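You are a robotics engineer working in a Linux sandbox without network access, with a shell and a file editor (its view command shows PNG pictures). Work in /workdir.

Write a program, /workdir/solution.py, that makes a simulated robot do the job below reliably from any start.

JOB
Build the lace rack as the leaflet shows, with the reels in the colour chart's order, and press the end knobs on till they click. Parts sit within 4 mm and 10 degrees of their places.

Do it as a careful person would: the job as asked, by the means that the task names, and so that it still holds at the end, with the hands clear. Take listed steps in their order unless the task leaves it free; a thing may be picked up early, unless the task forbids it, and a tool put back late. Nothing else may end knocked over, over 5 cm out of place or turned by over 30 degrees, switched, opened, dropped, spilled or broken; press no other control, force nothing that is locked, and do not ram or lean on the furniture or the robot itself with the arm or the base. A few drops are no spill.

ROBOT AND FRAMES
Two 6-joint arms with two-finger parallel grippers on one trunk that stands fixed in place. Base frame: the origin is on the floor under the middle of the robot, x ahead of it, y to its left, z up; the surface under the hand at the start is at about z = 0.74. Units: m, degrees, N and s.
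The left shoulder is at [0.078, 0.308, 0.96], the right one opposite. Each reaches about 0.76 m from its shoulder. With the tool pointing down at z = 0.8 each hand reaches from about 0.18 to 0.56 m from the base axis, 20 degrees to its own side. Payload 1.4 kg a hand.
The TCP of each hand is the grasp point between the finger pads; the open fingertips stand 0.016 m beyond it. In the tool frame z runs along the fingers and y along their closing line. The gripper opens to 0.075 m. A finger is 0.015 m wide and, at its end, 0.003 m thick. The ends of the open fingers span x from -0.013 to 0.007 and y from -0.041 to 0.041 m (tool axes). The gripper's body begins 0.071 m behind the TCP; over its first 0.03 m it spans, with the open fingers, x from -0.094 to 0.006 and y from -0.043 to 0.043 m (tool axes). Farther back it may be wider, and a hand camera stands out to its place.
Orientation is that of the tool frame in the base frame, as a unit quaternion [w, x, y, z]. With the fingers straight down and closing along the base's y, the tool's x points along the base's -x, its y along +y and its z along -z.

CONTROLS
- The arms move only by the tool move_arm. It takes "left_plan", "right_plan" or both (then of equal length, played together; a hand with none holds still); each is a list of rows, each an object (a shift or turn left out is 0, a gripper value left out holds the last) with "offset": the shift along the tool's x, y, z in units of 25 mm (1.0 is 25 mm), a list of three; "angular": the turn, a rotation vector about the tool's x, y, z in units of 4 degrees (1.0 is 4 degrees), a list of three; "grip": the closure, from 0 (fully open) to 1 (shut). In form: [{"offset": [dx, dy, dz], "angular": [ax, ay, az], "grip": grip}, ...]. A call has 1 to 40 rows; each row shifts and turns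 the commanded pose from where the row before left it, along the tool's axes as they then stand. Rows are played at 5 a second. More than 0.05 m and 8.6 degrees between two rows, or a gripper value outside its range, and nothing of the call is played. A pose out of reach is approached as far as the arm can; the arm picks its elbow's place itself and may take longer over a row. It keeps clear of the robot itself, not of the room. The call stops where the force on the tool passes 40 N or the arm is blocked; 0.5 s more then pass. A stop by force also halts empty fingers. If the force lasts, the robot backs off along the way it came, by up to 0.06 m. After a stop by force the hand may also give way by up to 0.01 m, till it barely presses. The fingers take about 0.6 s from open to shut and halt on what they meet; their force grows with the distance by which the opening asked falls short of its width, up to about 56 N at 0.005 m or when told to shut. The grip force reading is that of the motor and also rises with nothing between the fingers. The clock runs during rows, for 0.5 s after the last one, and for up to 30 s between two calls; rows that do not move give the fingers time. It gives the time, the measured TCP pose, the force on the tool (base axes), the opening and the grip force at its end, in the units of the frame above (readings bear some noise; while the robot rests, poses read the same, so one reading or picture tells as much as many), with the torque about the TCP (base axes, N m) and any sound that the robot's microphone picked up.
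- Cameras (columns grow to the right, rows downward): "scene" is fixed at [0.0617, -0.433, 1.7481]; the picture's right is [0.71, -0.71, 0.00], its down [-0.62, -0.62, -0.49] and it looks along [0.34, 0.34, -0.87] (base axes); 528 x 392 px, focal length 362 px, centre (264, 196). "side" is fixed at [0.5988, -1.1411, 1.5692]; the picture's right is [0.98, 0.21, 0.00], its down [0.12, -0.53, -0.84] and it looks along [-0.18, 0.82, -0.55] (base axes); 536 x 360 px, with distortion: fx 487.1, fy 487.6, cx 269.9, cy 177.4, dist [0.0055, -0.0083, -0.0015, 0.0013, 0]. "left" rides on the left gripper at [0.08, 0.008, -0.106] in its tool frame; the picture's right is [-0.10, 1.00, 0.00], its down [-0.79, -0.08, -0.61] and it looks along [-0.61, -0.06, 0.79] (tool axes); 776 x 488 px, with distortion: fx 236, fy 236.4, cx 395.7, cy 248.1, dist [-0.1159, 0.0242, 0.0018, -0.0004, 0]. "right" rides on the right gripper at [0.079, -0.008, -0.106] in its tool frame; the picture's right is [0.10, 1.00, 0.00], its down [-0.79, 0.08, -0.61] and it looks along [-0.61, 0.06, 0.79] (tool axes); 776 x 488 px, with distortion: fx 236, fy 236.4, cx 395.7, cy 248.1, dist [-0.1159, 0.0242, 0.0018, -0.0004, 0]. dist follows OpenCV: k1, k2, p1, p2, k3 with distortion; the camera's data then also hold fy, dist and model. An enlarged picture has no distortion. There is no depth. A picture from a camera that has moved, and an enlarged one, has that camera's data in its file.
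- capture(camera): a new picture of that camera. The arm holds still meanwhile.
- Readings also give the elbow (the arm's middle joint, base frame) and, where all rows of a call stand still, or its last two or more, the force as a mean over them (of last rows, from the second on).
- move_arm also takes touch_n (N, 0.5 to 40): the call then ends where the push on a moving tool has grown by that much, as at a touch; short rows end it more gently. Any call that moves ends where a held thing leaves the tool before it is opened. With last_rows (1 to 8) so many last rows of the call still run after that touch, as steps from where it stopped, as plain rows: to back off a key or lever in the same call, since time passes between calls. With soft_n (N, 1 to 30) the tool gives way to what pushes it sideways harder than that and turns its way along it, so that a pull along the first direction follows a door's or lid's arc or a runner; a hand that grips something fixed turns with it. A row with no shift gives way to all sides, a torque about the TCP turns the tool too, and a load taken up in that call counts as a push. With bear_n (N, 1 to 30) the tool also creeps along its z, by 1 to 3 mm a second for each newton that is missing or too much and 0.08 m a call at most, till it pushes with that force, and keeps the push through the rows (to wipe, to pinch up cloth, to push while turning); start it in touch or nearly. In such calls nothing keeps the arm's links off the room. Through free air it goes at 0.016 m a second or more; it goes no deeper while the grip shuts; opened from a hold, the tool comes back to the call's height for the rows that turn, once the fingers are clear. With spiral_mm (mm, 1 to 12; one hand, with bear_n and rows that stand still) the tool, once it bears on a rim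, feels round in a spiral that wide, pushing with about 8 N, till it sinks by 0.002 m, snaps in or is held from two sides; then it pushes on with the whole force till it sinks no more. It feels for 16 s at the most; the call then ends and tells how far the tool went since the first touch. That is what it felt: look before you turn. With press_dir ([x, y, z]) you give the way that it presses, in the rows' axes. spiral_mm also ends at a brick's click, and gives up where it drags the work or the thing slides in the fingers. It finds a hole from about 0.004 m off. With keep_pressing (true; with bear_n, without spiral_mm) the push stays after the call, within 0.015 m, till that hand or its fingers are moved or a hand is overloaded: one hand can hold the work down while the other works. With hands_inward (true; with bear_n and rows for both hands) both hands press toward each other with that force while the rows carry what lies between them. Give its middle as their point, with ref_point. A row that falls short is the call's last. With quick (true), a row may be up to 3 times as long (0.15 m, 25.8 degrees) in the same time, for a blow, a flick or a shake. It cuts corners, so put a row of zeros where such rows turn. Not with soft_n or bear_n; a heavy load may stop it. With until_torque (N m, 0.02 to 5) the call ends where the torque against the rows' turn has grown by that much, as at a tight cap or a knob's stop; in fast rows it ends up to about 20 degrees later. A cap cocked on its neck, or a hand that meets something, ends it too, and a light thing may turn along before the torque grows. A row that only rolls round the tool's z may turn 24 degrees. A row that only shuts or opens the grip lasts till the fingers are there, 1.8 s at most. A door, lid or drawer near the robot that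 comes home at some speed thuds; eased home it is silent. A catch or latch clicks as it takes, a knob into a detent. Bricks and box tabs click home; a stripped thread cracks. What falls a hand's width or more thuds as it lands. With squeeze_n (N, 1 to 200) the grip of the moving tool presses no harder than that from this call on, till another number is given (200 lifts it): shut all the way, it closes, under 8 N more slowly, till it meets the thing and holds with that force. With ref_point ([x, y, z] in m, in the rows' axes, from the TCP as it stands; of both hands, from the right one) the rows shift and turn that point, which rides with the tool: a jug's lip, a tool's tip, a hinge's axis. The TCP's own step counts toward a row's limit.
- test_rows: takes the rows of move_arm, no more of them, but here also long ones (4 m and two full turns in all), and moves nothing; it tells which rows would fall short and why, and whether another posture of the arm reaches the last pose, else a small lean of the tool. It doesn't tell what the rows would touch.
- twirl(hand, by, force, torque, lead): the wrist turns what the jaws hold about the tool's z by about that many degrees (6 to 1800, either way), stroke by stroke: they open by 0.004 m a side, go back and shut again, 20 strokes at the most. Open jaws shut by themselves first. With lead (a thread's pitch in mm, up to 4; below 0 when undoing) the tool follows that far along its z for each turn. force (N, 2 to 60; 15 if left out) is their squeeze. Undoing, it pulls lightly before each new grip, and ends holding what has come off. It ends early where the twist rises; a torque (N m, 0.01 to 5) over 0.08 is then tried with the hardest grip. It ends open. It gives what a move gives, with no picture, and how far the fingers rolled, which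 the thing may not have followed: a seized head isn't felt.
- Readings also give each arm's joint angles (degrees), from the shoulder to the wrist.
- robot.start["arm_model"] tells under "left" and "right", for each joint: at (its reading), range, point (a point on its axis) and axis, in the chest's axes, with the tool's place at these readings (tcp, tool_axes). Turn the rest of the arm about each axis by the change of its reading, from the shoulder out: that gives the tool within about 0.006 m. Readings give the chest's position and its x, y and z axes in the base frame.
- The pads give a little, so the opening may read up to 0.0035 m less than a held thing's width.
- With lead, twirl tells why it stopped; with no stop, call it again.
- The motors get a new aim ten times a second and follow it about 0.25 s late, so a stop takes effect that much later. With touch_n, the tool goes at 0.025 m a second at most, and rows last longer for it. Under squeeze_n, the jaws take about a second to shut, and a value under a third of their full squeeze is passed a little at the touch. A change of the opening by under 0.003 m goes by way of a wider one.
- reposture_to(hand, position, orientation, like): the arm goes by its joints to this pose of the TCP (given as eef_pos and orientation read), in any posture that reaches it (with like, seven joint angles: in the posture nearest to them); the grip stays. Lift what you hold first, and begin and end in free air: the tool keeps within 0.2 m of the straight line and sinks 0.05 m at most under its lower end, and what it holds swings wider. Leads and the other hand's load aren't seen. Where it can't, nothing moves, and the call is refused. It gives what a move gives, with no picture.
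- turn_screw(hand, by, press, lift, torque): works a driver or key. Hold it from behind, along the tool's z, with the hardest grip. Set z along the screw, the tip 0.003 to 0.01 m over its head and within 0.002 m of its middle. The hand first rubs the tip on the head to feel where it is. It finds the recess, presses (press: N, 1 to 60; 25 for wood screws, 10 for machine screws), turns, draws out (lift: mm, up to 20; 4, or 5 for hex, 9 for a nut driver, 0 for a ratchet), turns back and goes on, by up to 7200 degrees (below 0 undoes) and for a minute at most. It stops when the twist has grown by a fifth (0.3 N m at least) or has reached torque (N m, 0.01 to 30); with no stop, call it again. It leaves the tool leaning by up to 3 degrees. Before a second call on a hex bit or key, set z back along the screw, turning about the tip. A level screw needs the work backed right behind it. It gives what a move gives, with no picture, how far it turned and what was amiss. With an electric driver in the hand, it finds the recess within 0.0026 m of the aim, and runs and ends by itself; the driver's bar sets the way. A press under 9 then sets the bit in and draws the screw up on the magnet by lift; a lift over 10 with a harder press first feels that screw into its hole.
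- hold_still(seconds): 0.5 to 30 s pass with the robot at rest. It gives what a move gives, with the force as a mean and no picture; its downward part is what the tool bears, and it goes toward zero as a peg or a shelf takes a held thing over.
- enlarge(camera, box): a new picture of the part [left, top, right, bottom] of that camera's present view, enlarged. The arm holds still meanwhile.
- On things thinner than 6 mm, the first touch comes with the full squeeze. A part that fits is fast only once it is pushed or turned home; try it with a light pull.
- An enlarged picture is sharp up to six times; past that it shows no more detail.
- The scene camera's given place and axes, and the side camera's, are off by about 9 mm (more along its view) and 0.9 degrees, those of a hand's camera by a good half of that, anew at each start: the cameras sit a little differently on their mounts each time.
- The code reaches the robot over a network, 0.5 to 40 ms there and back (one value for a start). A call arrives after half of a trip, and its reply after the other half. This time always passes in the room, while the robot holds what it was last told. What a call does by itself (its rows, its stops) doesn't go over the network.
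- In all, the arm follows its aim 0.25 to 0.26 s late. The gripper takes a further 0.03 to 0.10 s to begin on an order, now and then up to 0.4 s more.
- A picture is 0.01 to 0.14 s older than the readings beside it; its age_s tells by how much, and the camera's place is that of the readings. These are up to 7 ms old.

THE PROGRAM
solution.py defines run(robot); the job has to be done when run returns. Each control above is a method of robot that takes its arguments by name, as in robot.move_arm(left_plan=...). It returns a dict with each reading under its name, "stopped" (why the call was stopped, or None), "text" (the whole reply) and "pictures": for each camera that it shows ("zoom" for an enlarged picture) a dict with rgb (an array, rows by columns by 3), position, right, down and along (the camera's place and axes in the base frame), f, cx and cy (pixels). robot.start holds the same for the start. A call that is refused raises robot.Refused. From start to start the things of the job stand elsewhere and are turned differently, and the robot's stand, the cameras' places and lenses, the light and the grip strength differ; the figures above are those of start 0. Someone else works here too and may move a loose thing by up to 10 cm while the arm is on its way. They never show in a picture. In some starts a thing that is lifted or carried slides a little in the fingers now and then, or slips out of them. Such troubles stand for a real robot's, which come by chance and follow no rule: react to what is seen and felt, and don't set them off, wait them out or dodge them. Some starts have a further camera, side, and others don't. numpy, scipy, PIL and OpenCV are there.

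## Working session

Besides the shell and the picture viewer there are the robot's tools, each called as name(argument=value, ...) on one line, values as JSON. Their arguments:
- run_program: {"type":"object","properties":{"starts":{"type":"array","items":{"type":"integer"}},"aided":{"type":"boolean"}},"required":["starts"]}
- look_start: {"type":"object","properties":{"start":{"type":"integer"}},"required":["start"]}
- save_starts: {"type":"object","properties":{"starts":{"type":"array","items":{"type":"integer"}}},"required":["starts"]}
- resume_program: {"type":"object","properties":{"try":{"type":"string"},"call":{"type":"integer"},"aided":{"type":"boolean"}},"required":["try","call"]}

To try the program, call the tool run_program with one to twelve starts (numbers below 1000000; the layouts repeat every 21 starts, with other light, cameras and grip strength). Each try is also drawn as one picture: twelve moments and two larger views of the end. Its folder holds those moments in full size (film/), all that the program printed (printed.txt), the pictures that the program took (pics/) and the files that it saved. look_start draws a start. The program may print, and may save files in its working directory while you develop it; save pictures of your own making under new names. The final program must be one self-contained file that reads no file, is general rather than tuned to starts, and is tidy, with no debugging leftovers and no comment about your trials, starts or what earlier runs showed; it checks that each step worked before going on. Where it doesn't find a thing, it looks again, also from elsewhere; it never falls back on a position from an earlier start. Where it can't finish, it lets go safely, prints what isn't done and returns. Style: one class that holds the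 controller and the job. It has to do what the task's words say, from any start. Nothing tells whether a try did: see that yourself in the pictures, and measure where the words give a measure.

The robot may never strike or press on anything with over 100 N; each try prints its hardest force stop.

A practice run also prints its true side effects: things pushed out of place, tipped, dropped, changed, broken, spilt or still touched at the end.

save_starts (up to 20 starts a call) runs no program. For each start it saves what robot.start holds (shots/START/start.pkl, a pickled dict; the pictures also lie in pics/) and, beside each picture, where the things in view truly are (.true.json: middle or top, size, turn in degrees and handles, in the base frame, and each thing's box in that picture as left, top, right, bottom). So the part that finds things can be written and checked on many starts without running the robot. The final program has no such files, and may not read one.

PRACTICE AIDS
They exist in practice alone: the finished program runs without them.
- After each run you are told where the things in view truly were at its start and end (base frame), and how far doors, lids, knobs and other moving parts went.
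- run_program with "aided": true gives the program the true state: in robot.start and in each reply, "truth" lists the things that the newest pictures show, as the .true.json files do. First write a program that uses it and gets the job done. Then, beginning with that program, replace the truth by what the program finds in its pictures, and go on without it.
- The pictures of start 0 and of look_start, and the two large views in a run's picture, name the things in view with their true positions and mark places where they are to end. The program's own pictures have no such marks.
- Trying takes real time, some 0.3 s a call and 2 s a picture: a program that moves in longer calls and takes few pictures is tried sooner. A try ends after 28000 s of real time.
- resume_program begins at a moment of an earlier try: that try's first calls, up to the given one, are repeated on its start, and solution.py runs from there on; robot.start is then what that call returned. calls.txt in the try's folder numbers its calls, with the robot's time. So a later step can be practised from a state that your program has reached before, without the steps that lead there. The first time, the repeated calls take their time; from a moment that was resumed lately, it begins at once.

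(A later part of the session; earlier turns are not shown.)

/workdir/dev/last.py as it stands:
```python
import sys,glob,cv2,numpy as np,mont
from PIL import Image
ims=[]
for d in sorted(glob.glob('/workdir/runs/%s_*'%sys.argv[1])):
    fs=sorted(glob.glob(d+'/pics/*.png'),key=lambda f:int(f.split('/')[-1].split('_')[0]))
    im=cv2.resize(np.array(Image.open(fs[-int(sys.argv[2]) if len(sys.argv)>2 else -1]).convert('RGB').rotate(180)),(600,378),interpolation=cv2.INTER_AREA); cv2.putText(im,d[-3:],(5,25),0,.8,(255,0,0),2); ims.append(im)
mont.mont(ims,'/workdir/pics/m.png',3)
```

View /workdir/pics/m.png

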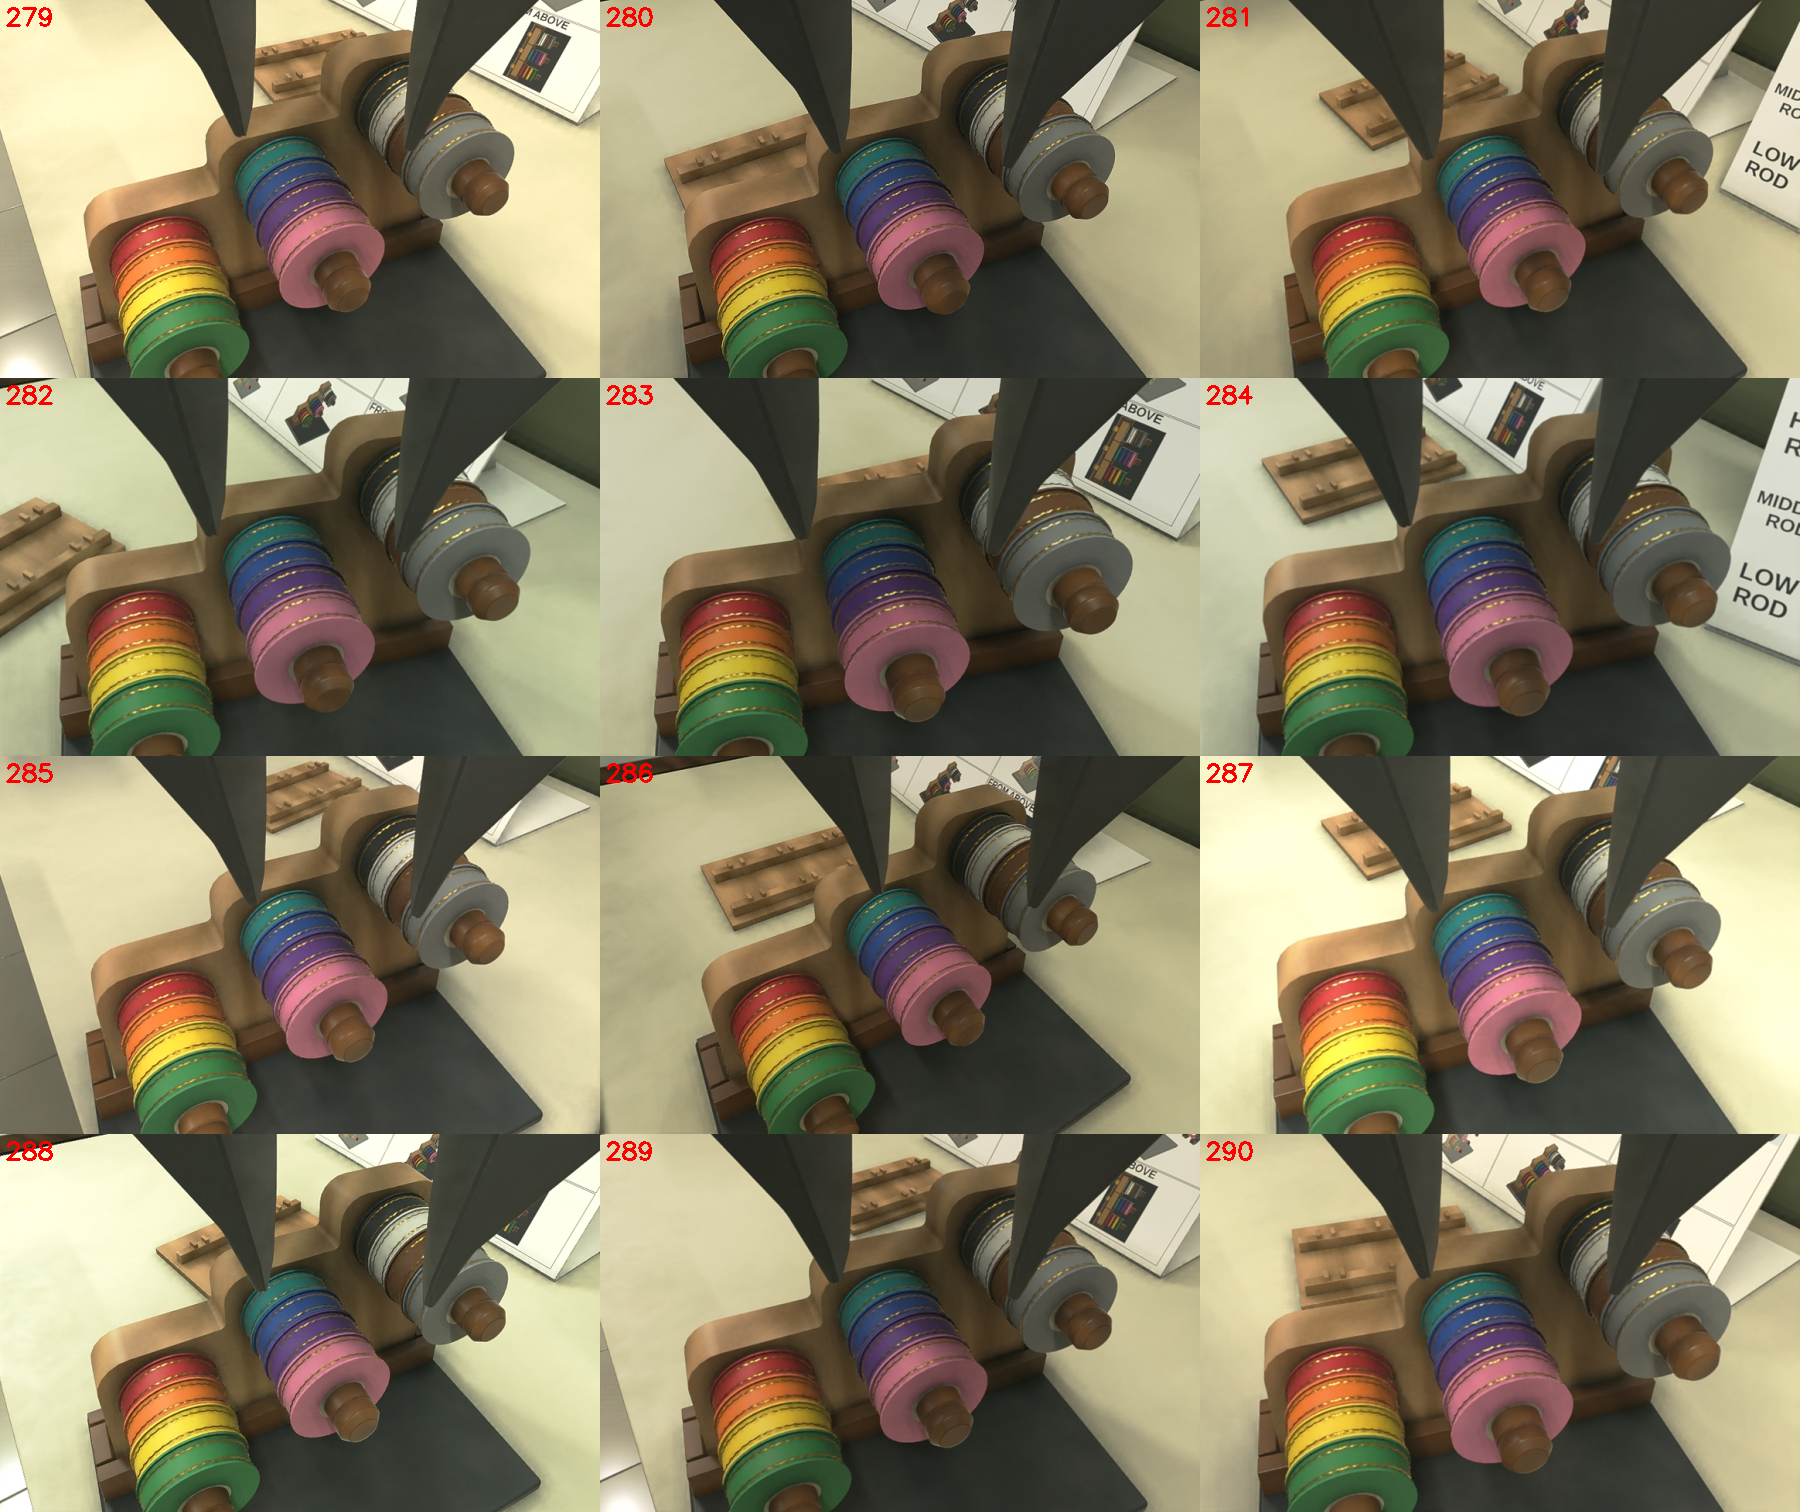

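run_program(starts=[291,292,293,294,295,296,297,298,299,300,301,302])

```text
start 291: the program ran to its end; ended at 944 s after 689 calls; force stops 0; side effects: none; picture: runs/042_start291/film.png
truly, at the start (base frame, m): rack base middle [0.565, -0.053, 0.757], turned 4.0 degrees; stepped upright middle [0.514, 0.37, 0.824], turned -84.0 degrees; brass rod middle [0.463, 0.246, 0.764], turned 0.0 degrees; lace reel middle [0.536, -0.414, 0.776], turned 90.0 degrees; lace reel middle [0.514, -0.522, 0.776], turned 90.0 degrees; lace reel middle [0.36, -0.377, 0.776], turned 90.0 degrees; lace reel middle [0.338, -0.485, 0.776], turned 90.0 degrees; brass rod middle [0.519, 0.245, 0.764], turned 180.0 degrees; lace reel middle [0.349, -0.431, 0.776], turned 90.0 degrees; lace reel middle [0.459, -0.342, 0.776], turned 90.0 degrees; lace reel middle [0.437, -0.449, 0.776], turned 90.0 degrees; lace reel middle [0.426, -0.503, 0.776], turned 90.0 degrees; brass rod middle [0.573, 0.245, 0.764], turned 0.0 degrees; lace reel middle [0.371, -0.323, 0.776], turned 90.0 degrees; lace reel middle [0.525, -0.468, 0.776], turned 90.0 degrees; lace reel middle [0.448, -0.395, 0.776], turned 90.0 degrees
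truly, at the end (base frame, m): rack base middle [0.405, -0.006, 0.757], turned -103.0 degrees; stepped upright middle [0.416, 0.04, 0.836], turned -103.0 degrees; brass rod middle [0.336, 0.025, 0.818], turned -3.0 degrees; lace reel middle [0.338, 0.033, 0.817], turned 78.0 degrees; lace reel middle [0.334, 0.015, 0.817], turned 78.0 degrees; lace reel middle [0.329, -0.002, 0.816], turned 75.0 degrees; lace reel middle [0.325, -0.02, 0.815], turned 77.0 degrees; brass rod middle [0.409, 0.007, 0.853], turned 156.0 degrees; lace reel middle [0.411, 0.015, 0.852], turned -8.0 degrees; lace reel middle [0.406, -0.002, 0.852], turned 75.0 degrees; lace reel middle [0.402, -0.02, 0.851], turned -8.0 degrees; lace reel middle [0.398, -0.037, 0.85], turned -8.0 degrees; brass rod middle [0.482, -0.01, 0.888], turned -3.0 degrees; lace reel middle [0.483, -0.003, 0.887], turned -9.0 degrees; lace reel middle [0.479, -0.02, 0.887], turned -4.0 degrees; lace reel middle [0.475, -0.038, 0.886], turned -9.0 degrees
the second knob: the second knob is not where it was
The lace rack is built.

start 292: the program ran to its end; ended at 938 s after 692 calls; force stops 0; side effects: none; picture: runs/042_start292/film.png
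truly, at the start (base frame, m): rack base middle [0.515, -0.101, 0.757], turned 71.0 degrees; stepped upright middle [0.385, 0.319, 0.824], turned -94.0 degrees; brass rod middle [0.458, 0.197, 0.764], turned 4.0 degrees; lace reel middle [0.517, -0.369, 0.776], turned 0.0 degrees; lace reel middle [0.503, -0.478, 0.776], turned 0.0 degrees; lace reel middle [0.338, -0.346, 0.776], turned 0.0 degrees; lace reel middle [0.325, -0.456, 0.776], turned 0.0 degrees; brass rod middle [0.514, 0.2, 0.764], turned -176.0 degrees; lace reel middle [0.332, -0.401, 0.776], turned 0.0 degrees; lace reel middle [0.435, -0.303, 0.776], turned 0.0 degrees; lace reel middle [0.421, -0.412, 0.776], turned 0.0 degrees; lace reel middle [0.414, -0.467, 0.776], turned 0.0 degrees; brass rod middle [0.568, 0.204, 0.764], turned 4.0 degrees; lace reel middle [0.345, -0.292, 0.776], turned 0.0 degrees; lace reel middle [0.51, -0.423, 0.776], turned 0.0 degrees; lace reel middle [0.428, -0.358, 0.776], turned 0.0 degrees
truly, at the end (base frame, m): rack base middle [0.389, -0.012, 0.757], turned -115.0 degrees; stepped upright middle [0.408, 0.03, 0.836], turned -115.0 degrees; brass rod middle [0.326, 0.033, 0.818], turned -15.0 degrees; lace reel middle [0.329, 0.04, 0.817], turned 64.0 degrees; lace reel middle [0.322, 0.023, 0.816], turned 66.0 degrees; lace reel middle [0.314, 0.007, 0.816], turned 65.0 degrees; lace reel middle [0.306, -0.009, 0.815], turned 64.0 degrees; brass rod middle [0.394, 0.0, 0.853], turned 144.0 degrees; lace reel middle [0.398, 0.007, 0.852], turned -21.0 degrees; lace reel middle [0.39, -0.009, 0.851], turned -21.0 degrees; lace reel middle [0.382, -0.026, 0.851], turned -20.0 degrees; lace reel middle [0.375, -0.042, 0.85], turned -20.0 degrees; brass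 rod middle [0.461, -0.032, 0.888], turned -14.0 degrees; lace reel middle [0.465, -0.025, 0.887], turned -21.0 degrees; lace reel middle [0.457, -0.041, 0.886], turned -21.0 degrees; lace reel middle [0.449, -0.058, 0.886], turned -21.0 degrees
The lace rack is built.

start 293: the program ran to its end; ended at 900 s after 694 calls; force stops 0; side effects: none; picture: runs/042_start293/film.png
truly, at the start (base frame, m): rack base middle [0.452, 0.011, 0.757], turned -166.0 degrees; stepped upright middle [0.397, 0.441, 0.824], turned -97.0 degrees; brass rod middle [0.288, 0.321, 0.764], turned -27.0 degrees; lace reel middle [0.442, -0.332, 0.776], turned 90.0 degrees; lace reel middle [0.421, -0.44, 0.776], turned 90.0 degrees; lace reel middle [0.266, -0.297, 0.776], turned 90.0 degrees; lace reel middle [0.244, -0.404, 0.776], turned 90.0 degrees; brass rod middle [0.338, 0.295, 0.764], turned 153.0 degrees; lace reel middle [0.255, -0.351, 0.776], turned 90.0 degrees; lace reel middle [0.365, -0.26, 0.776], turned 90.0 degrees; lace reel middle [0.343, -0.368, 0.776], turned 90.0 degrees; lace reel middle [0.332, -0.422, 0.776], turned 90.0 degrees; brass rod middle [0.386, 0.271, 0.764], turned -27.0 degrees; lace reel middle [0.277, -0.243, 0.776], turned 90.0 degrees; lace reel middle [0.432, -0.386, 0.776], turned 90.0 degrees; lace reel middle [0.354, -0.314, 0.776], turned 90.0 degrees
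truly, at the end (base frame, m): rack base middle [0.387, -0.007, 0.757], turned -115.0 degrees; stepped upright middle [0.407, 0.035, 0.836], turned -115.0 degrees; brass rod middle [0.325, 0.037, 0.818], turned -15.0 degrees; lace reel middle [0.328, 0.045, 0.817], turned 61.0 degrees; lace reel middle [0.32, 0.028, 0.817], turned 61.0 degrees; lace reel middle [0.313, 0.012, 0.816], turned -20.0 degrees; lace reel middle [0.305, -0.005, 0.815], turned -20.0 degrees; brass rod middle [0.393, 0.005, 0.853], turned 145.0 degrees; lace reel middle [0.396, 0.012, 0.853], turned -22.0 degrees; lace reel middle [0.389, -0.004, 0.852], turned -21.0 degrees; lace reel middle [0.381, -0.021, 0.851], turned -21.0 degrees; lace reel middle [0.373, -0.037, 0.85], turned -21.0 degrees; brass rod middle [0.46, -0.026, 0.888], turned -22.0 degrees; lace reel middle [0.464, -0.019, 0.887], turned -21.0 degrees; lace reel middle [0.456, -0.036, 0.887], turned -20.0 degrees; lace reel middle [0.448, -0.052, 0.886], turned -20.0 degrees
The lace rack is built.

start 294: the program ran to its end; ended at 981 s after 722 calls; force stops 0; side effects: none; picture: runs/042_start294/film.png
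truly, at the start (base frame, m): rack base middle [0.478, 0.057, 0.757], turned 29.0 degrees; stepped upright middle [0.452, 0.457, 0.824], turned -93.0 degrees; brass rod middle [0.445, 0.3, 0.764], turned 7.0 degrees; lace reel middle [0.572, -0.269, 0.776], turned 90.0 degrees; lace reel middle [0.573, -0.379, 0.776], turned 90.0 degrees; lace reel middle [0.392, -0.27, 0.776], turned 90.0 degrees; lace reel middle [0.393, -0.38, 0.776], turned 90.0 degrees; brass rod middle [0.501, 0.307, 0.764], turned -173.0 degrees; lace reel middle [0.392, -0.325, 0.776], turned 90.0 degrees; lace reel middle [0.482, -0.214, 0.776], turned 90.0 degrees; lace reel middle [0.482, -0.324, 0.776], turned 90.0 degrees; lace reel middle [0.483, -0.379, 0.776], turned 90.0 degrees; brass rod middle [0.554, 0.314, 0.764], turned 7.0 degrees; lace reel middle [0.392, -0.215, 0.776], turned 90.0 degrees; lace reel middle [0.572, -0.324, 0.776], turned 90.0 degrees; lace reel middle [0.482, -0.269, 0.776], turned 90.0 degrees
truly, at the end (base frame, m): rack base middle [0.395, 0.044, 0.757], turned -91.0 degrees; stepped upright middle [0.395, 0.091, 0.836], turned -91.0 degrees; brass rod middle [0.319, 0.059, 0.818], turned 169.0 degrees; lace reel middle [0.32, 0.067, 0.817], turned 90.0 degrees; lace reel middle [0.319, 0.049, 0.817], turned 90.0 degrees; lace reel middle [0.319, 0.031, 0.816], turned 89.0 degrees; lace reel middle [0.318, 0.013, 0.815], turned 88.0 degrees; brass rod middle [0.395, 0.058, 0.853], turned 168.0 degrees; lace reel middle [0.394, 0.066, 0.852], turned 4.0 degrees; lace reel middle [0.394, 0.048, 0.852], turned 88.0 degrees; lace reel middle [0.394, 0.03, 0.851], turned 87.0 degrees; lace reel middle [0.394, 0.012, 0.85], turned 11.0 degrees; brass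 rod middle [0.469, 0.056, 0.888], turned 9.0 degrees; lace reel middle [0.469, 0.065, 0.887], turned 4.0 degrees; lace reel middle [0.469, 0.046, 0.887], turned 88.0 degrees; lace reel middle [0.468, 0.028, 0.886], turned 85.0 degrees
The lace rack is built.

start 295: the program ran to its end; ended at 902 s after 671 calls; force stops 0; side effects: none; picture: runs/042_start295/film.png
truly, at the start (base frame, m): rack base middle [0.427, 0.104, 0.757], turned -108.0 degrees; stepped upright middle [0.501, 0.532, 0.824], turned -99.0 degrees; brass rod middle [0.31, 0.331, 0.764], turned 28.0 degrees; lace reel middle [0.549, -0.217, 0.776], turned 0.0 degrees; lace reel middle [0.503, -0.318, 0.776], turned 0.0 degrees; lace reel middle [0.384, -0.143, 0.776], turned 0.0 degrees; lace reel middle [0.339, -0.244, 0.776], turned 0.0 degrees; brass rod middle [0.36, 0.357, 0.764], turned -152.0 degrees; lace reel middle [0.362, -0.194, 0.776], turned 0.0 degrees; lace reel middle [0.489, -0.13, 0.776], turned 0.0 degrees; lace reel middle [0.444, -0.231, 0.776], turned 0.0 degrees; lace reel middle [0.421, -0.281, 0.776], turned 0.0 degrees; brass rod middle [0.407, 0.382, 0.764], turned 28.0 degrees; lace reel middle [0.407, -0.093, 0.776], turned 0.0 degrees; lace reel middle [0.526, -0.268, 0.776], turned 0.0 degrees; lace reel middle [0.466, -0.18, 0.776], turned 0.0 degrees
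truly, at the end (base frame, m): rack base middle [0.379, 0.079, 0.757], turned -96.0 degrees; stepped upright middle [0.383, 0.125, 0.836], turned -96.0 degrees; brass rod middle [0.305, 0.101, 0.818], turned 3.0 degrees; lace reel middle [0.306, 0.109, 0.818], turned 85.0 degrees; lace reel middle [0.304, 0.091, 0.817], turned -2.0 degrees; lace reel middle [0.302, 0.073, 0.816], turned 84.0 degrees; lace reel middle [0.3, 0.055, 0.815], turned 84.0 degrees; brass rod middle [0.38, 0.093, 0.853], turned 164.0 degrees; lace reel middle [0.381, 0.1, 0.853], turned -2.0 degrees; lace reel middle [0.379, 0.082, 0.852], turned 11.0 degrees; lace reel middle [0.377, 0.065, 0.851], turned -2.0 degrees; lace reel middle [0.375, 0.047, 0.85], turned 86.0 degrees; brass rod middle [0.454, 0.084, 0.888], turned 3.0 degrees; lace reel middle [0.455, 0.092, 0.888], turned -2.0 degrees; lace reel middle [0.453, 0.074, 0.887], turned -2.0 degrees; lace reel middle [0.451, 0.056, 0.886], turned -2.0 degrees
the first knob: the first knob is not where it was
The lace rack is built.

start 296: the program ran to its end; ended at 853 s after 658 calls; force stops 0; side effects: none; picture: runs/042_start296/film.png
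truly, at the start (base frame, m): rack base middle [0.442, -0.061, 0.757], turned 1.0 degrees; stepped upright middle [0.424, 0.374, 0.824], turned -91.0 degrees; brass rod middle [0.404, 0.247, 0.764], turned 0.0 degrees; lace reel middle [0.433, -0.322, 0.776], turned 90.0 degrees; lace reel middle [0.422, -0.431, 0.776], turned 90.0 degrees; lace reel middle [0.254, -0.304, 0.776], turned 90.0 degrees; lace reel middle [0.243, -0.414, 0.776], turned 90.0 degrees; brass rod middle [0.46, 0.247, 0.764], turned -179.0 degrees; lace reel middle [0.248, -0.359, 0.776], turned 90.0 degrees; lace reel middle [0.349, -0.258, 0.776], turned 90.0 degrees; lace reel middle [0.338, -0.368, 0.776], turned 90.0 degrees; lace reel middle [0.333, -0.423, 0.776], turned 90.0 degrees; brass rod middle [0.514, 0.247, 0.764], turned 0.0 degrees; lace reel middle [0.259, -0.249, 0.776], turned 90.0 degrees; lace reel middle [0.428, -0.377, 0.776], turned 90.0 degrees; lace reel middle [0.343, -0.313, 0.776], turned 90.0 degrees
truly, at the end (base frame, m): rack base middle [0.402, -0.023, 0.757], turned -104.0 degrees; stepped upright middle [0.413, 0.023, 0.836], turned -104.0 degrees; brass rod middle [0.332, 0.009, 0.818], turned -4.0 degrees; lace reel middle [0.334, 0.017, 0.818], turned 69.0 degrees; lace reel middle [0.329, -0.001, 0.817], turned 73.0 degrees; lace reel middle [0.325, -0.018, 0.816], turned -9.0 degrees; lace reel middle [0.321, -0.036, 0.815], turned 75.0 degrees; brass rod middle [0.405, -0.009, 0.853], turned 156.0 degrees; lace reel middle [0.407, -0.001, 0.853], turned -10.0 degrees; lace reel middle [0.403, -0.019, 0.852], turned -10.0 degrees; lace reel middle [0.398, -0.036, 0.851], turned 4.0 degrees; lace reel middle [0.394, -0.054, 0.85], turned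 78.0 degrees; brass rod middle [0.478, -0.027, 0.888], turned -4.0 degrees; lace reel middle [0.48, -0.019, 0.888], turned -12.0 degrees; lace reel middle [0.475, -0.036, 0.887], turned -10.0 degrees; lace reel middle [0.471, -0.054, 0.886], turned -11.0 degrees
The lace rack is built.

start 297: the program ran to its end; ended at 887 s after 685 calls; force stops 0; side effects: none; picture: runs/042_start297/film.png
truly, at the start (base frame, m): rack base middle [0.43, 0.093, 0.757], turned -91.0 degrees; stepped upright middle [0.413, 0.52, 0.824], turned -96.0 degrees; brass rod middle [0.372, 0.302, 0.764], turned -15.0 degrees; lace reel middle [0.502, -0.168, 0.776], turned 0.0 degrees; lace reel middle [0.523, -0.276, 0.776], turned 0.0 degrees; lace reel middle [0.325, -0.201, 0.776], turned 0.0 degrees; lace reel middle [0.346, -0.309, 0.776], turned 0.0 degrees; brass rod middle [0.427, 0.288, 0.764], turned 166.0 degrees; lace reel middle [0.336, -0.255, 0.776], turned 0.0 degrees; lace reel middle [0.404, -0.131, 0.776], turned 0.0 degrees; lace reel middle [0.424, -0.239, 0.776], turned 0.0 degrees; lace reel middle [0.434, -0.293, 0.776], turned 0.0 degrees; brass rod middle [0.479, 0.274, 0.764], turned -15.0 degrees; lace reel middle [0.315, -0.147, 0.776], turned 0.0 degrees; lace reel middle [0.513, -0.222, 0.776], turned 0.0 degrees; lace reel middle [0.414, -0.185, 0.776], turned 0.0 degrees
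truly, at the end (base frame, m): rack base middle [0.378, 0.073, 0.757], turned -94.0 degrees; stepped upright middle [0.381, 0.12, 0.836], turned -94.0 degrees; brass rod middle [0.304, 0.093, 0.818], turned 6.0 degrees; lace reel middle [0.305, 0.101, 0.818], turned 87.0 degrees; lace reel middle [0.303, 0.083, 0.817], turned 86.0 degrees; lace reel middle [0.302, 0.064, 0.816], turned 85.0 degrees; lace reel middle [0.301, 0.047, 0.815], turned 86.0 degrees; brass rod middle [0.378, 0.087, 0.853], turned 166.0 degrees; lace reel middle [0.379, 0.095, 0.853], turned 1.0 degrees; lace reel middle [0.377, 0.077, 0.852], turned 0.0 degrees; lace reel middle [0.376, 0.059, 0.851], turned 0.0 degrees; lace reel middle [0.374, 0.041, 0.85], turned 87.0 degrees; brass rod middle [0.454, 0.081, 0.888], turned 6.0 degrees; lace reel middle [0.454, 0.09, 0.888], turned -1.0 degrees; lace reel middle [0.453, 0.072, 0.887], turned -1.0 degrees; lace reel middle [0.451, 0.054, 0.886], turned -1.0 degrees
The lace rack is built.

start 298: the program ran to its end; ended at 983 s after 741 calls; force stops 0; side effects: none; picture: runs/042_start298/film.png
truly, at the start (base frame, m): rack base middle [0.404, 0.132, 0.757], turned 85.0 degrees; stepped upright middle [0.496, 0.577, 0.824], turned -71.0 degrees; brass rod middle [0.453, 0.407, 0.764], turned -8.0 degrees; lace reel middle [0.533, -0.175, 0.776], turned 90.0 degrees; lace reel middle [0.531, -0.285, 0.776], turned 90.0 degrees; lace reel middle [0.353, -0.172, 0.776], turned 90.0 degrees; lace reel middle [0.351, -0.282, 0.776], turned 90.0 degrees; brass rod middle [0.509, 0.399, 0.764], turned 172.0 degrees; lace reel middle [0.352, -0.227, 0.776], turned 90.0 degrees; lace reel middle [0.443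, -0.118, 0.776], turned 90.0 degrees; lace reel middle [0.442, -0.228, 0.776], turned 90.0 degrees; lace reel middle [0.441, -0.283, 0.776], turned 90.0 degrees; brass rod middle [0.562, 0.392, 0.764], turned -8.0 degrees; lace reel middle [0.353, -0.117, 0.776], turned 90.0 degrees; lace reel middle [0.532, -0.23, 0.776], turned 90.0 degrees; lace reel middle [0.443, -0.173, 0.776], turned 90.0 degrees
truly, at the end (base frame, m): rack base middle [0.378, 0.072, 0.757], turned -92.0 degrees; stepped upright middle [0.379, 0.119, 0.836], turned -92.0 degrees; brass rod middle [0.303, 0.089, 0.818], turned 168.0 degrees; lace reel middle [0.303, 0.097, 0.817], turned 85.0 degrees; lace reel middle [0.302, 0.079, 0.817], turned 86.0 degrees; lace reel middle [0.302, 0.061, 0.816], turned 87.0 degrees; lace reel middle [0.301, 0.043, 0.815], turned 19.0 degrees; brass rod middle [0.378, 0.087, 0.853], turned 168.0 degrees; lace reel middle [0.378, 0.094, 0.852], turned 2.0 degrees; lace reel middle [0.377, 0.076, 0.852], turned 85.0 degrees; lace reel middle [0.377, 0.058, 0.851], turned 85.0 degrees; lace reel middle [0.376, 0.04, 0.85], turned 85.0 degrees; brass rod middle [0.454, 0.084, 0.888], turned 168.0 degrees; lace reel middle [0.454, 0.092, 0.887], turned 3.0 degrees; lace reel middle [0.454, 0.073, 0.887], turned 3.0 degrees; lace reel middle [0.452, 0.055, 0.886], turned 22.0 degrees
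the first knob: the first knob is not where it was
The lace rack is built.

start 299: the program ran to its end; ended at 947 s after 703 calls; force stops 0; side effects: none; picture: runs/042_start299/film.png
truly, at the start (base frame, m): rack base middle [0.46, 0.096, 0.757], turned 83.0 degrees; stepped upright middle [0.54, 0.531, 0.824], turned -91.0 degrees; brass rod middle [0.521, 0.301, 0.764], turned 2.0 degrees; lace reel middle [0.608, -0.249, 0.776], turned 0.0 degrees; lace reel middle [0.585, -0.356, 0.776], turned 0.0 degrees; lace reel middle [0.433, -0.211, 0.776], turned 0.0 degrees; lace reel middle [0.409, -0.318, 0.776], turned 0.0 degrees; brass rod middle [0.577, 0.303, 0.764], turned -178.0 degrees; lace reel middle [0.421, -0.265, 0.776], turned 0.0 degrees; lace reel middle [0.532, -0.176, 0.776], turned 0.0 degrees; lace reel middle [0.509, -0.284, 0.776], turned 0.0 degrees; lace reel middle [0.497, -0.337, 0.776], turned 0.0 degrees; brass rod middle [0.631, 0.305, 0.764], turned 2.0 degrees; lace reel middle [0.444, -0.157, 0.776], turned 0.0 degrees; lace reel middle [0.597, -0.303, 0.776], turned 0.0 degrees; lace reel middle [0.52, -0.23, 0.776], turned 0.0 degrees
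truly, at the end (base frame, m): rack base middle [0.374, 0.066, 0.757], turned -104.0 degrees; stepped upright middle [0.384, 0.111, 0.836], turned -104.0 degrees; lace reel middle [0.306, 0.104, 0.817], turned 78.0 degrees; lace reel middle [0.302, 0.087, 0.817], turned -9.0 degrees; lace reel middle [0.297, 0.069, 0.816], turned 47.0 degrees; lace reel middle [0.293, 0.052, 0.815], turned 78.0 degrees; lace reel middle [0.379, 0.087, 0.852], turned -9.0 degrees; lace reel middle [0.374, 0.069, 0.852], turned 74.0 degrees; lace reel middle [0.37, 0.052, 0.851], turned 74.0 degrees; lace reel middle [0.366, 0.034, 0.85], turned -9.0 degrees; brass rod middle [0.449, 0.062, 0.888], turned -4.0 degrees; lace reel middle [0.451, 0.069, 0.887], turned -9.0 degrees; lace reel middle [0.446, 0.052, 0.887], turned 74.0 degrees; lace reel middle [0.442, 0.034, 0.886], turned -9.0 degrees; lace reel middle [0.437, 0.017, 0.885], turned 73.0 degrees; end knob middle [0.433, -0.002, 0.885], turned 167.0 degrees
The lace rack is built.

start 300: the program ran to its end; ended at 893 s after 683 calls; force stops 0; side effects: none; picture: runs/042_start300/film.png
truly, at the start (base frame, m): rack base middle [0.412, 0.119, 0.757], turned -180.0 degrees; stepped upright middle [0.46, 0.601, 0.824], turned -110.0 degrees; brass rod middle [0.524, 0.391, 0.764], turned -5.0 degrees; lace reel middle [0.572, -0.184, 0.776], turned 90.0 degrees; lace reel middle [0.54, -0.289, 0.776], turned 90.0 degrees; lace reel middle [0.399, -0.131, 0.776], turned 90.0 degrees; lace reel middle [0.367, -0.236, 0.776], turned 90.0 degrees; brass rod middle [0.58, 0.386, 0.764], turned 175.0 degrees; lace reel middle [0.383, -0.184, 0.776], turned 90.0 degrees; lace reel middle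 [0.501, -0.105, 0.776], turned 90.0 degrees; lace reel middle [0.469, -0.21, 0.776], turned 90.0 degrees; lace reel middle [0.453, -0.263, 0.776], turned 90.0 degrees; brass rod middle [0.634, 0.382, 0.764], turned -5.0 degrees; lace reel middle [0.415, -0.079, 0.776], turned 90.0 degrees; lace reel middle [0.556, -0.236, 0.776], turned 90.0 degrees; lace reel middle [0.485, -0.157, 0.776], turned 90.0 degrees
truly, at the end (base frame, m): rack base middle [0.361, 0.085, 0.757], turned -97.0 degrees; stepped upright middle [0.367, 0.132, 0.836], turned -97.0 degrees; brass rod middle [0.288, 0.109, 0.818], turned 162.0 degrees; lace reel middle [0.289, 0.117, 0.817], turned 80.0 degrees; lace reel middle [0.287, 0.099, 0.817], turned 82.0 degrees; lace reel middle [0.284, 0.081, 0.816], turned 81.0 degrees; lace reel middle [0.282, 0.063, 0.815], turned -3.0 degrees; brass rod middle [0.363, 0.099, 0.853], turned 169.0 degrees; lace reel middle [0.364, 0.107, 0.852], turned -3.0 degrees; lace reel middle [0.361, 0.089, 0.852], turned -1.0 degrees; lace reel middle [0.359, 0.071, 0.851], turned -3.0 degrees; lace reel middle [0.356, 0.053, 0.85], turned -3.0 degrees; brass rod middle [0.437, 0.09, 0.888], turned 162.0 degrees; lace reel middle [0.438, 0.098, 0.888], turned -3.0 degrees; lace reel middle [0.436, 0.08, 0.887], turned -1.0 degrees; lace reel middle [0.434, 0.062, 0.886], turned -3.0 degrees
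The lace rack is built.

start 301: the program ran to its end; ended at 880 s after 672 calls; force stops 0; side effects: none; picture: runs/042_start301/film.png
truly, at the start (base frame, m): rack base middle [0.358, -0.05, 0.757], turned 178.0 degrees; stepped upright middle [0.475, 0.382, 0.824], turned -84.0 degrees; brass rod middle [0.349, 0.17, 0.764], turned -3.0 degrees; lace reel middle [0.483, -0.321, 0.776], turned 90.0 degrees; lace reel middle [0.498, -0.43, 0.776], turned 90.0 degrees; lace reel middle [0.305, -0.346, 0.776], turned 90.0 degrees; lace reel middle [0.32, -0.455, 0.776], turned 90.0 degrees; brass rod middle [0.405, 0.167, 0.764], turned 177.0 degrees; lace reel middle [0.312, -0.401, 0.776], turned 90.0 degrees; lace reel middle [0.386, -0.279, 0.776], turned 90.0 degrees; lace reel middle [0.402, -0.388, 0.776], turned 90.0 degrees; lace reel middle [0.409, -0.443, 0.776], turned 90.0 degrees; brass rod middle [0.459, 0.165, 0.764], turned -3.0 degrees; lace reel middle [0.297, -0.292, 0.776], turned 90.0 degrees; lace reel middle [0.491, -0.376, 0.776], turned 90.0 degrees; lace reel middle [0.394, -0.334, 0.776], turned 90.0 degrees
truly, at the end (base frame, m): rack base middle [0.404, -0.026, 0.757], turned -101.0 degrees; stepped upright middle [0.412, 0.02, 0.836], turned -101.0 degrees; brass rod middle [0.332, 0.002, 0.819], turned -2.0 degrees; lace reel middle [0.333, 0.01, 0.818], turned 79.0 degrees; lace reel middle [0.33, -0.008, 0.817], turned 80.0 degrees; lace reel middle [0.326, -0.026, 0.816], turned 78.0 degrees; lace reel middle [0.323, -0.043, 0.815], turned 79.0 degrees; brass rod middle [0.405, -0.012, 0.854], turned 160.0 degrees; lace reel middle [0.407, -0.005, 0.853], turned -5.0 degrees; lace reel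 middle [0.403, -0.022, 0.852], turned -6.0 degrees; lace reel middle [0.4, -0.04, 0.851], turned -5.0 degrees; lace reel middle [0.397, -0.058, 0.85], turned 79.0 degrees; brass rod middle [0.479, -0.026, 0.888], turned -1.0 degrees; lace reel middle [0.48, -0.018, 0.888], turned -8.0 degrees; lace reel middle [0.477, -0.036, 0.887], turned -8.0 degrees; lace reel middle [0.474, -0.054, 0.886], turned -8.0 degrees
The lace rack is built.

start 302: the program ran to its end; ended at 907 s after 683 calls; force stops 0; side effects: none; picture: runs/042_start302/film.png
truly, at the start (base frame, m): rack base middle [0.507, 0.049, 0.757], turned -17.0 degrees; stepped upright middle [0.473, 0.441, 0.824], turned -105.0 degrees; brass rod middle [0.444, 0.28, 0.764], turned 6.0 degrees; lace reel middle [0.48, -0.268, 0.776], turned 90.0 degrees; lace reel middle [0.485, -0.378, 0.776], turned 90.0 degrees; lace reel middle [0.301, -0.276, 0.776], turned 90.0 degrees; lace reel middle [0.305, -0.386, 0.776], turned 90.0 degrees; brass rod middle [0.5, 0.286, 0.764], turned -173.0 degrees; lace reel middle [0.303, -0.331, 0.776], turned 90.0 degrees; lace reel middle [0.388, -0.217, 0.776], turned 90.0 degrees; lace reel middle [0.393, -0.327, 0.776], turned 90.0 degrees; lace reel middle [0.395, -0.382, 0.776], turned 90.0 degrees; brass rod middle [0.554, 0.292, 0.764], turned 6.0 degrees; lace reel middle [0.298, -0.221, 0.776], turned 90.0 degrees; lace reel middle [0.483, -0.323, 0.776], turned 90.0 degrees; lace reel middle [0.39, -0.272, 0.776], turned 90.0 degrees
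truly, at the end (base frame, m): rack base middle [0.42, -0.011, 0.757], turned -98.0 degrees; stepped upright middle [0.426, 0.036, 0.836], turned -98.0 degrees; brass rod middle [0.347, 0.013, 0.819], turned 2.0 degrees; lace reel middle [0.348, 0.021, 0.818], turned 81.0 degrees; lace reel middle [0.346, 0.003, 0.817], turned 84.0 degrees; lace reel middle [0.344, -0.015, 0.816], turned -3.0 degrees; lace reel middle [0.341, -0.033, 0.815], turned 85.0 degrees; brass rod middle [0.421, 0.003, 0.854], turned 162.0 degrees; lace reel middle [0.423, 0.011, 0.853], turned -4.0 degrees; lace reel middle [0.42, -0.007, 0.852], turned 86.0 degrees; lace reel middle [0.418, -0.025, 0.851], turned -4.0 degrees; lace reel middle [0.415, -0.042, 0.85], turned -4.0 degrees; brass rod middle [0.495, -0.007, 0.888], turned 2.0 degrees; lace reel middle [0.496, 0.002, 0.888], turned -3.0 degrees; lace reel middle [0.494, -0.016, 0.887], turned 81.0 degrees; lace reel middle [0.492, -0.034, 0.886], turned -3.0 degrees
The lace rack is built.
```

```bash
cd /workdir/dev; cmp solution_041_final.py ../solution.py && echo same; python3 last.py 042; ls -la /workdir/pics/m.png
```

```text
same
-rw-r--r-- 1 agent agent 3113062 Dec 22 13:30 /workdir/pics/m.png
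```

View /workdir/pics/m.png

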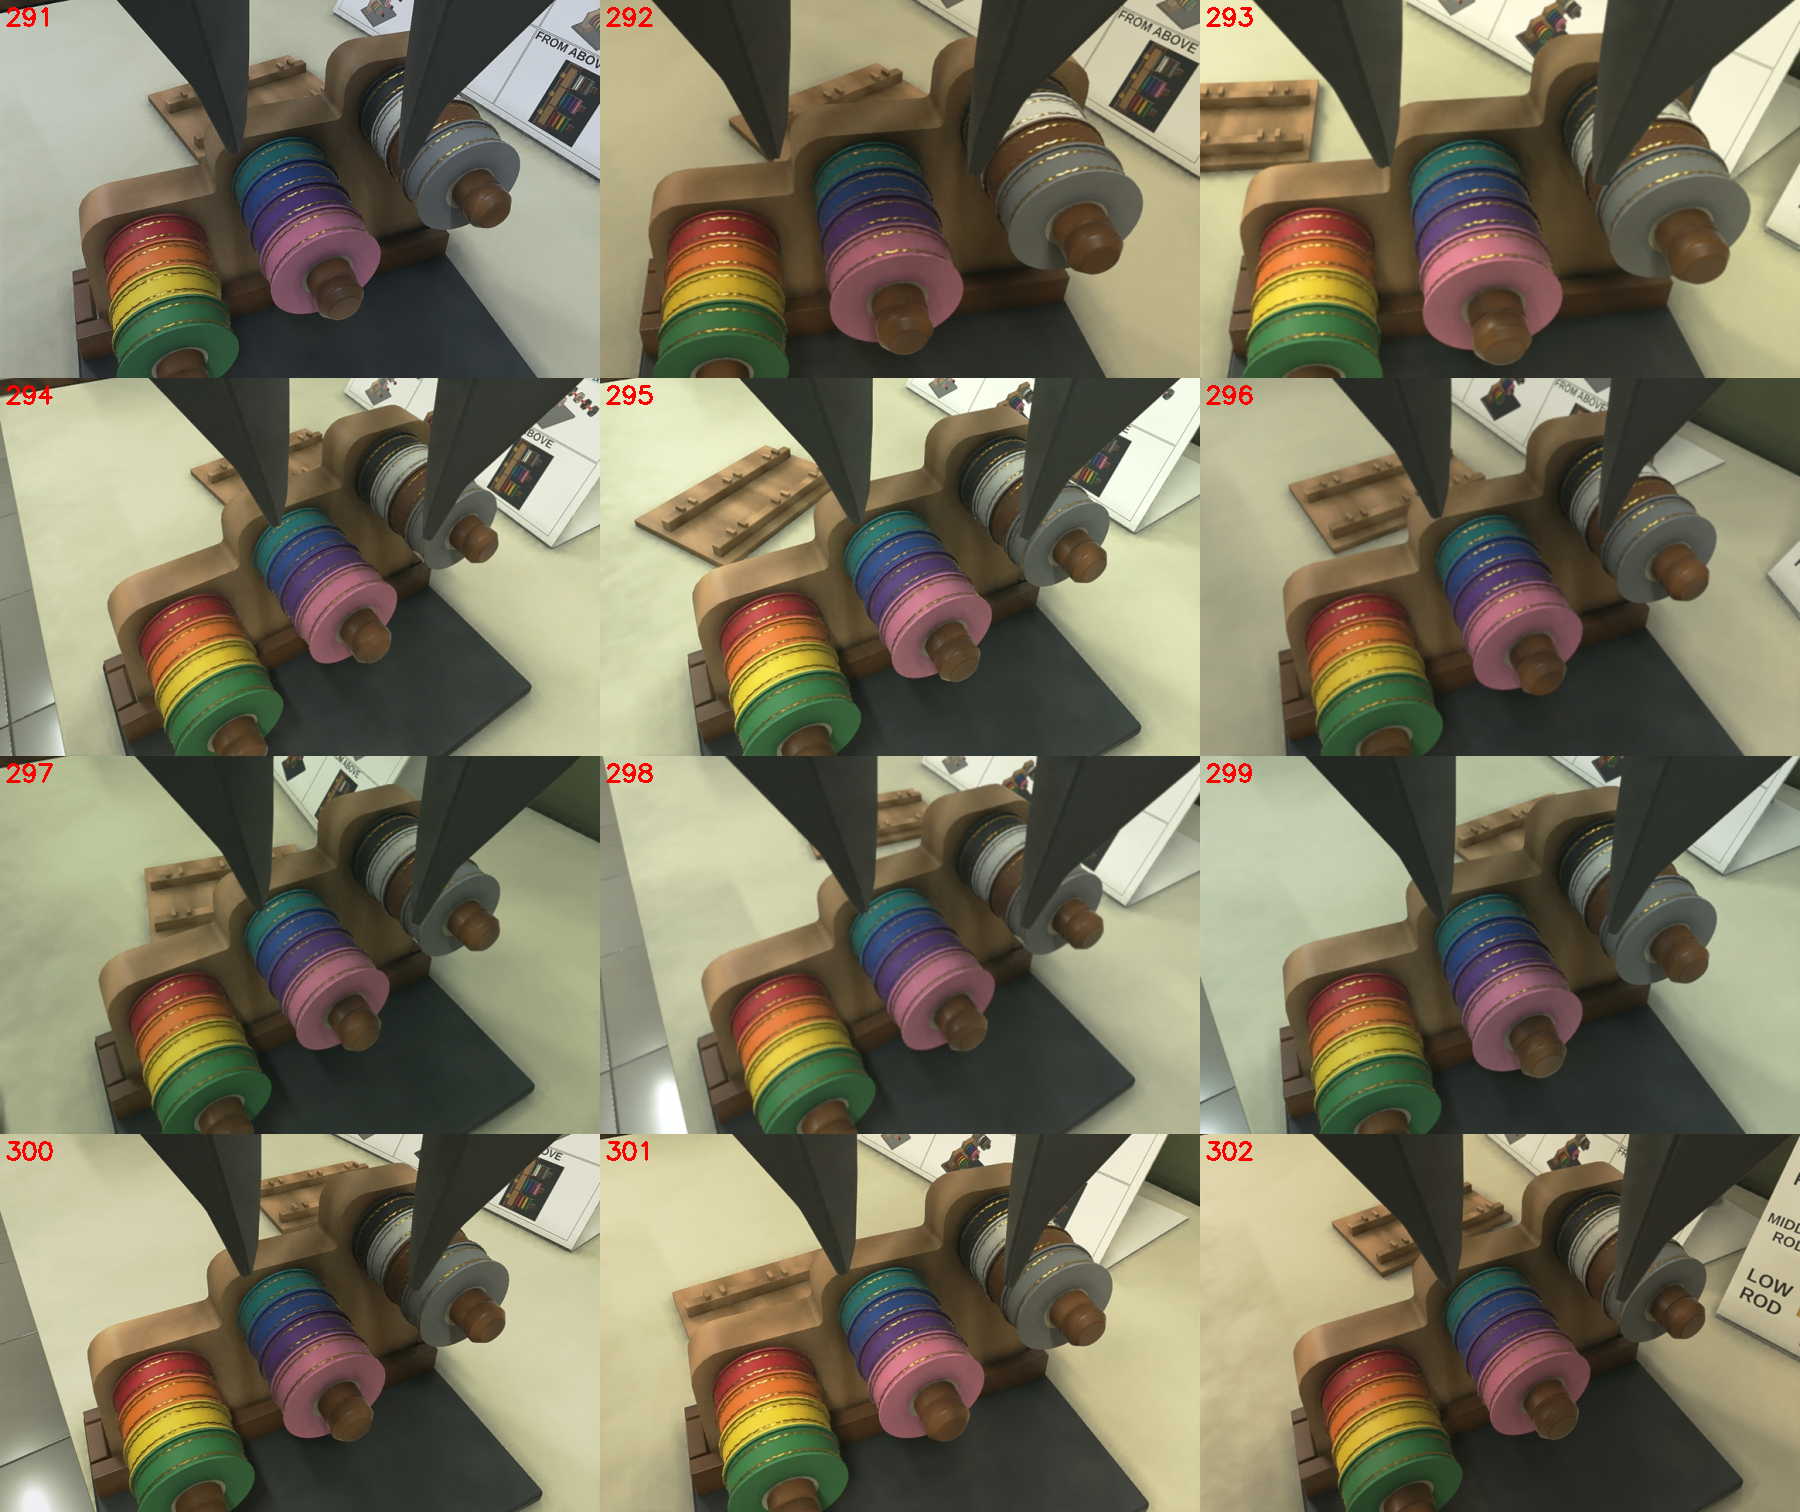

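```bash
cd /workdir; cat dev/last.py | head -20; ls; ls -d */*04[12]* 2>/dev/null | head -30
```

```text
import sys,glob,cv2,numpy as np,mont
from PIL import Image
ims=[]
for d in sorted(glob.glob('/workdir/runs/%s_*'%sys.argv[1])):
    fs=sorted(glob.glob(d+'/pics/*.png'),key=lambda f:int(f.split('/')[-1].split('_')[0]))
    im=cv2.resize(np.array(Image.open(fs[-int(sys.argv[2]) if len(sys.argv)>2 else -1]).convert('RGB').rotate(180)),(600,378),interpolation=cv2.INTER_AREA); cv2.putText(im,d[-3:],(5,25),0,.8,(255,0,0),2); ims.append(im)
mont.mont(ims,'/workdir/pics/m.png',3)
__pycache__
dev
pics
runs
shots
solution.py
start0
dev/solution_041_final.py
dev/src_041
runs/041_start279
runs/041_start280
runs/041_start281
runs/041_start282
runs/041_start283
runs/041_start284
runs/041_start285
runs/041_start286
runs/041_start287
runs/041_start288
runs/041_start289
runs/041_start290
runs/042_start291
runs/042_start292
runs/042_start293
runs/042_start294
runs/042_start295
runs/042_start296
runs/042_start297
runs/042_start298
runs/042_start299
runs/042_start300
runs/042_start301
runs/042_start302
```

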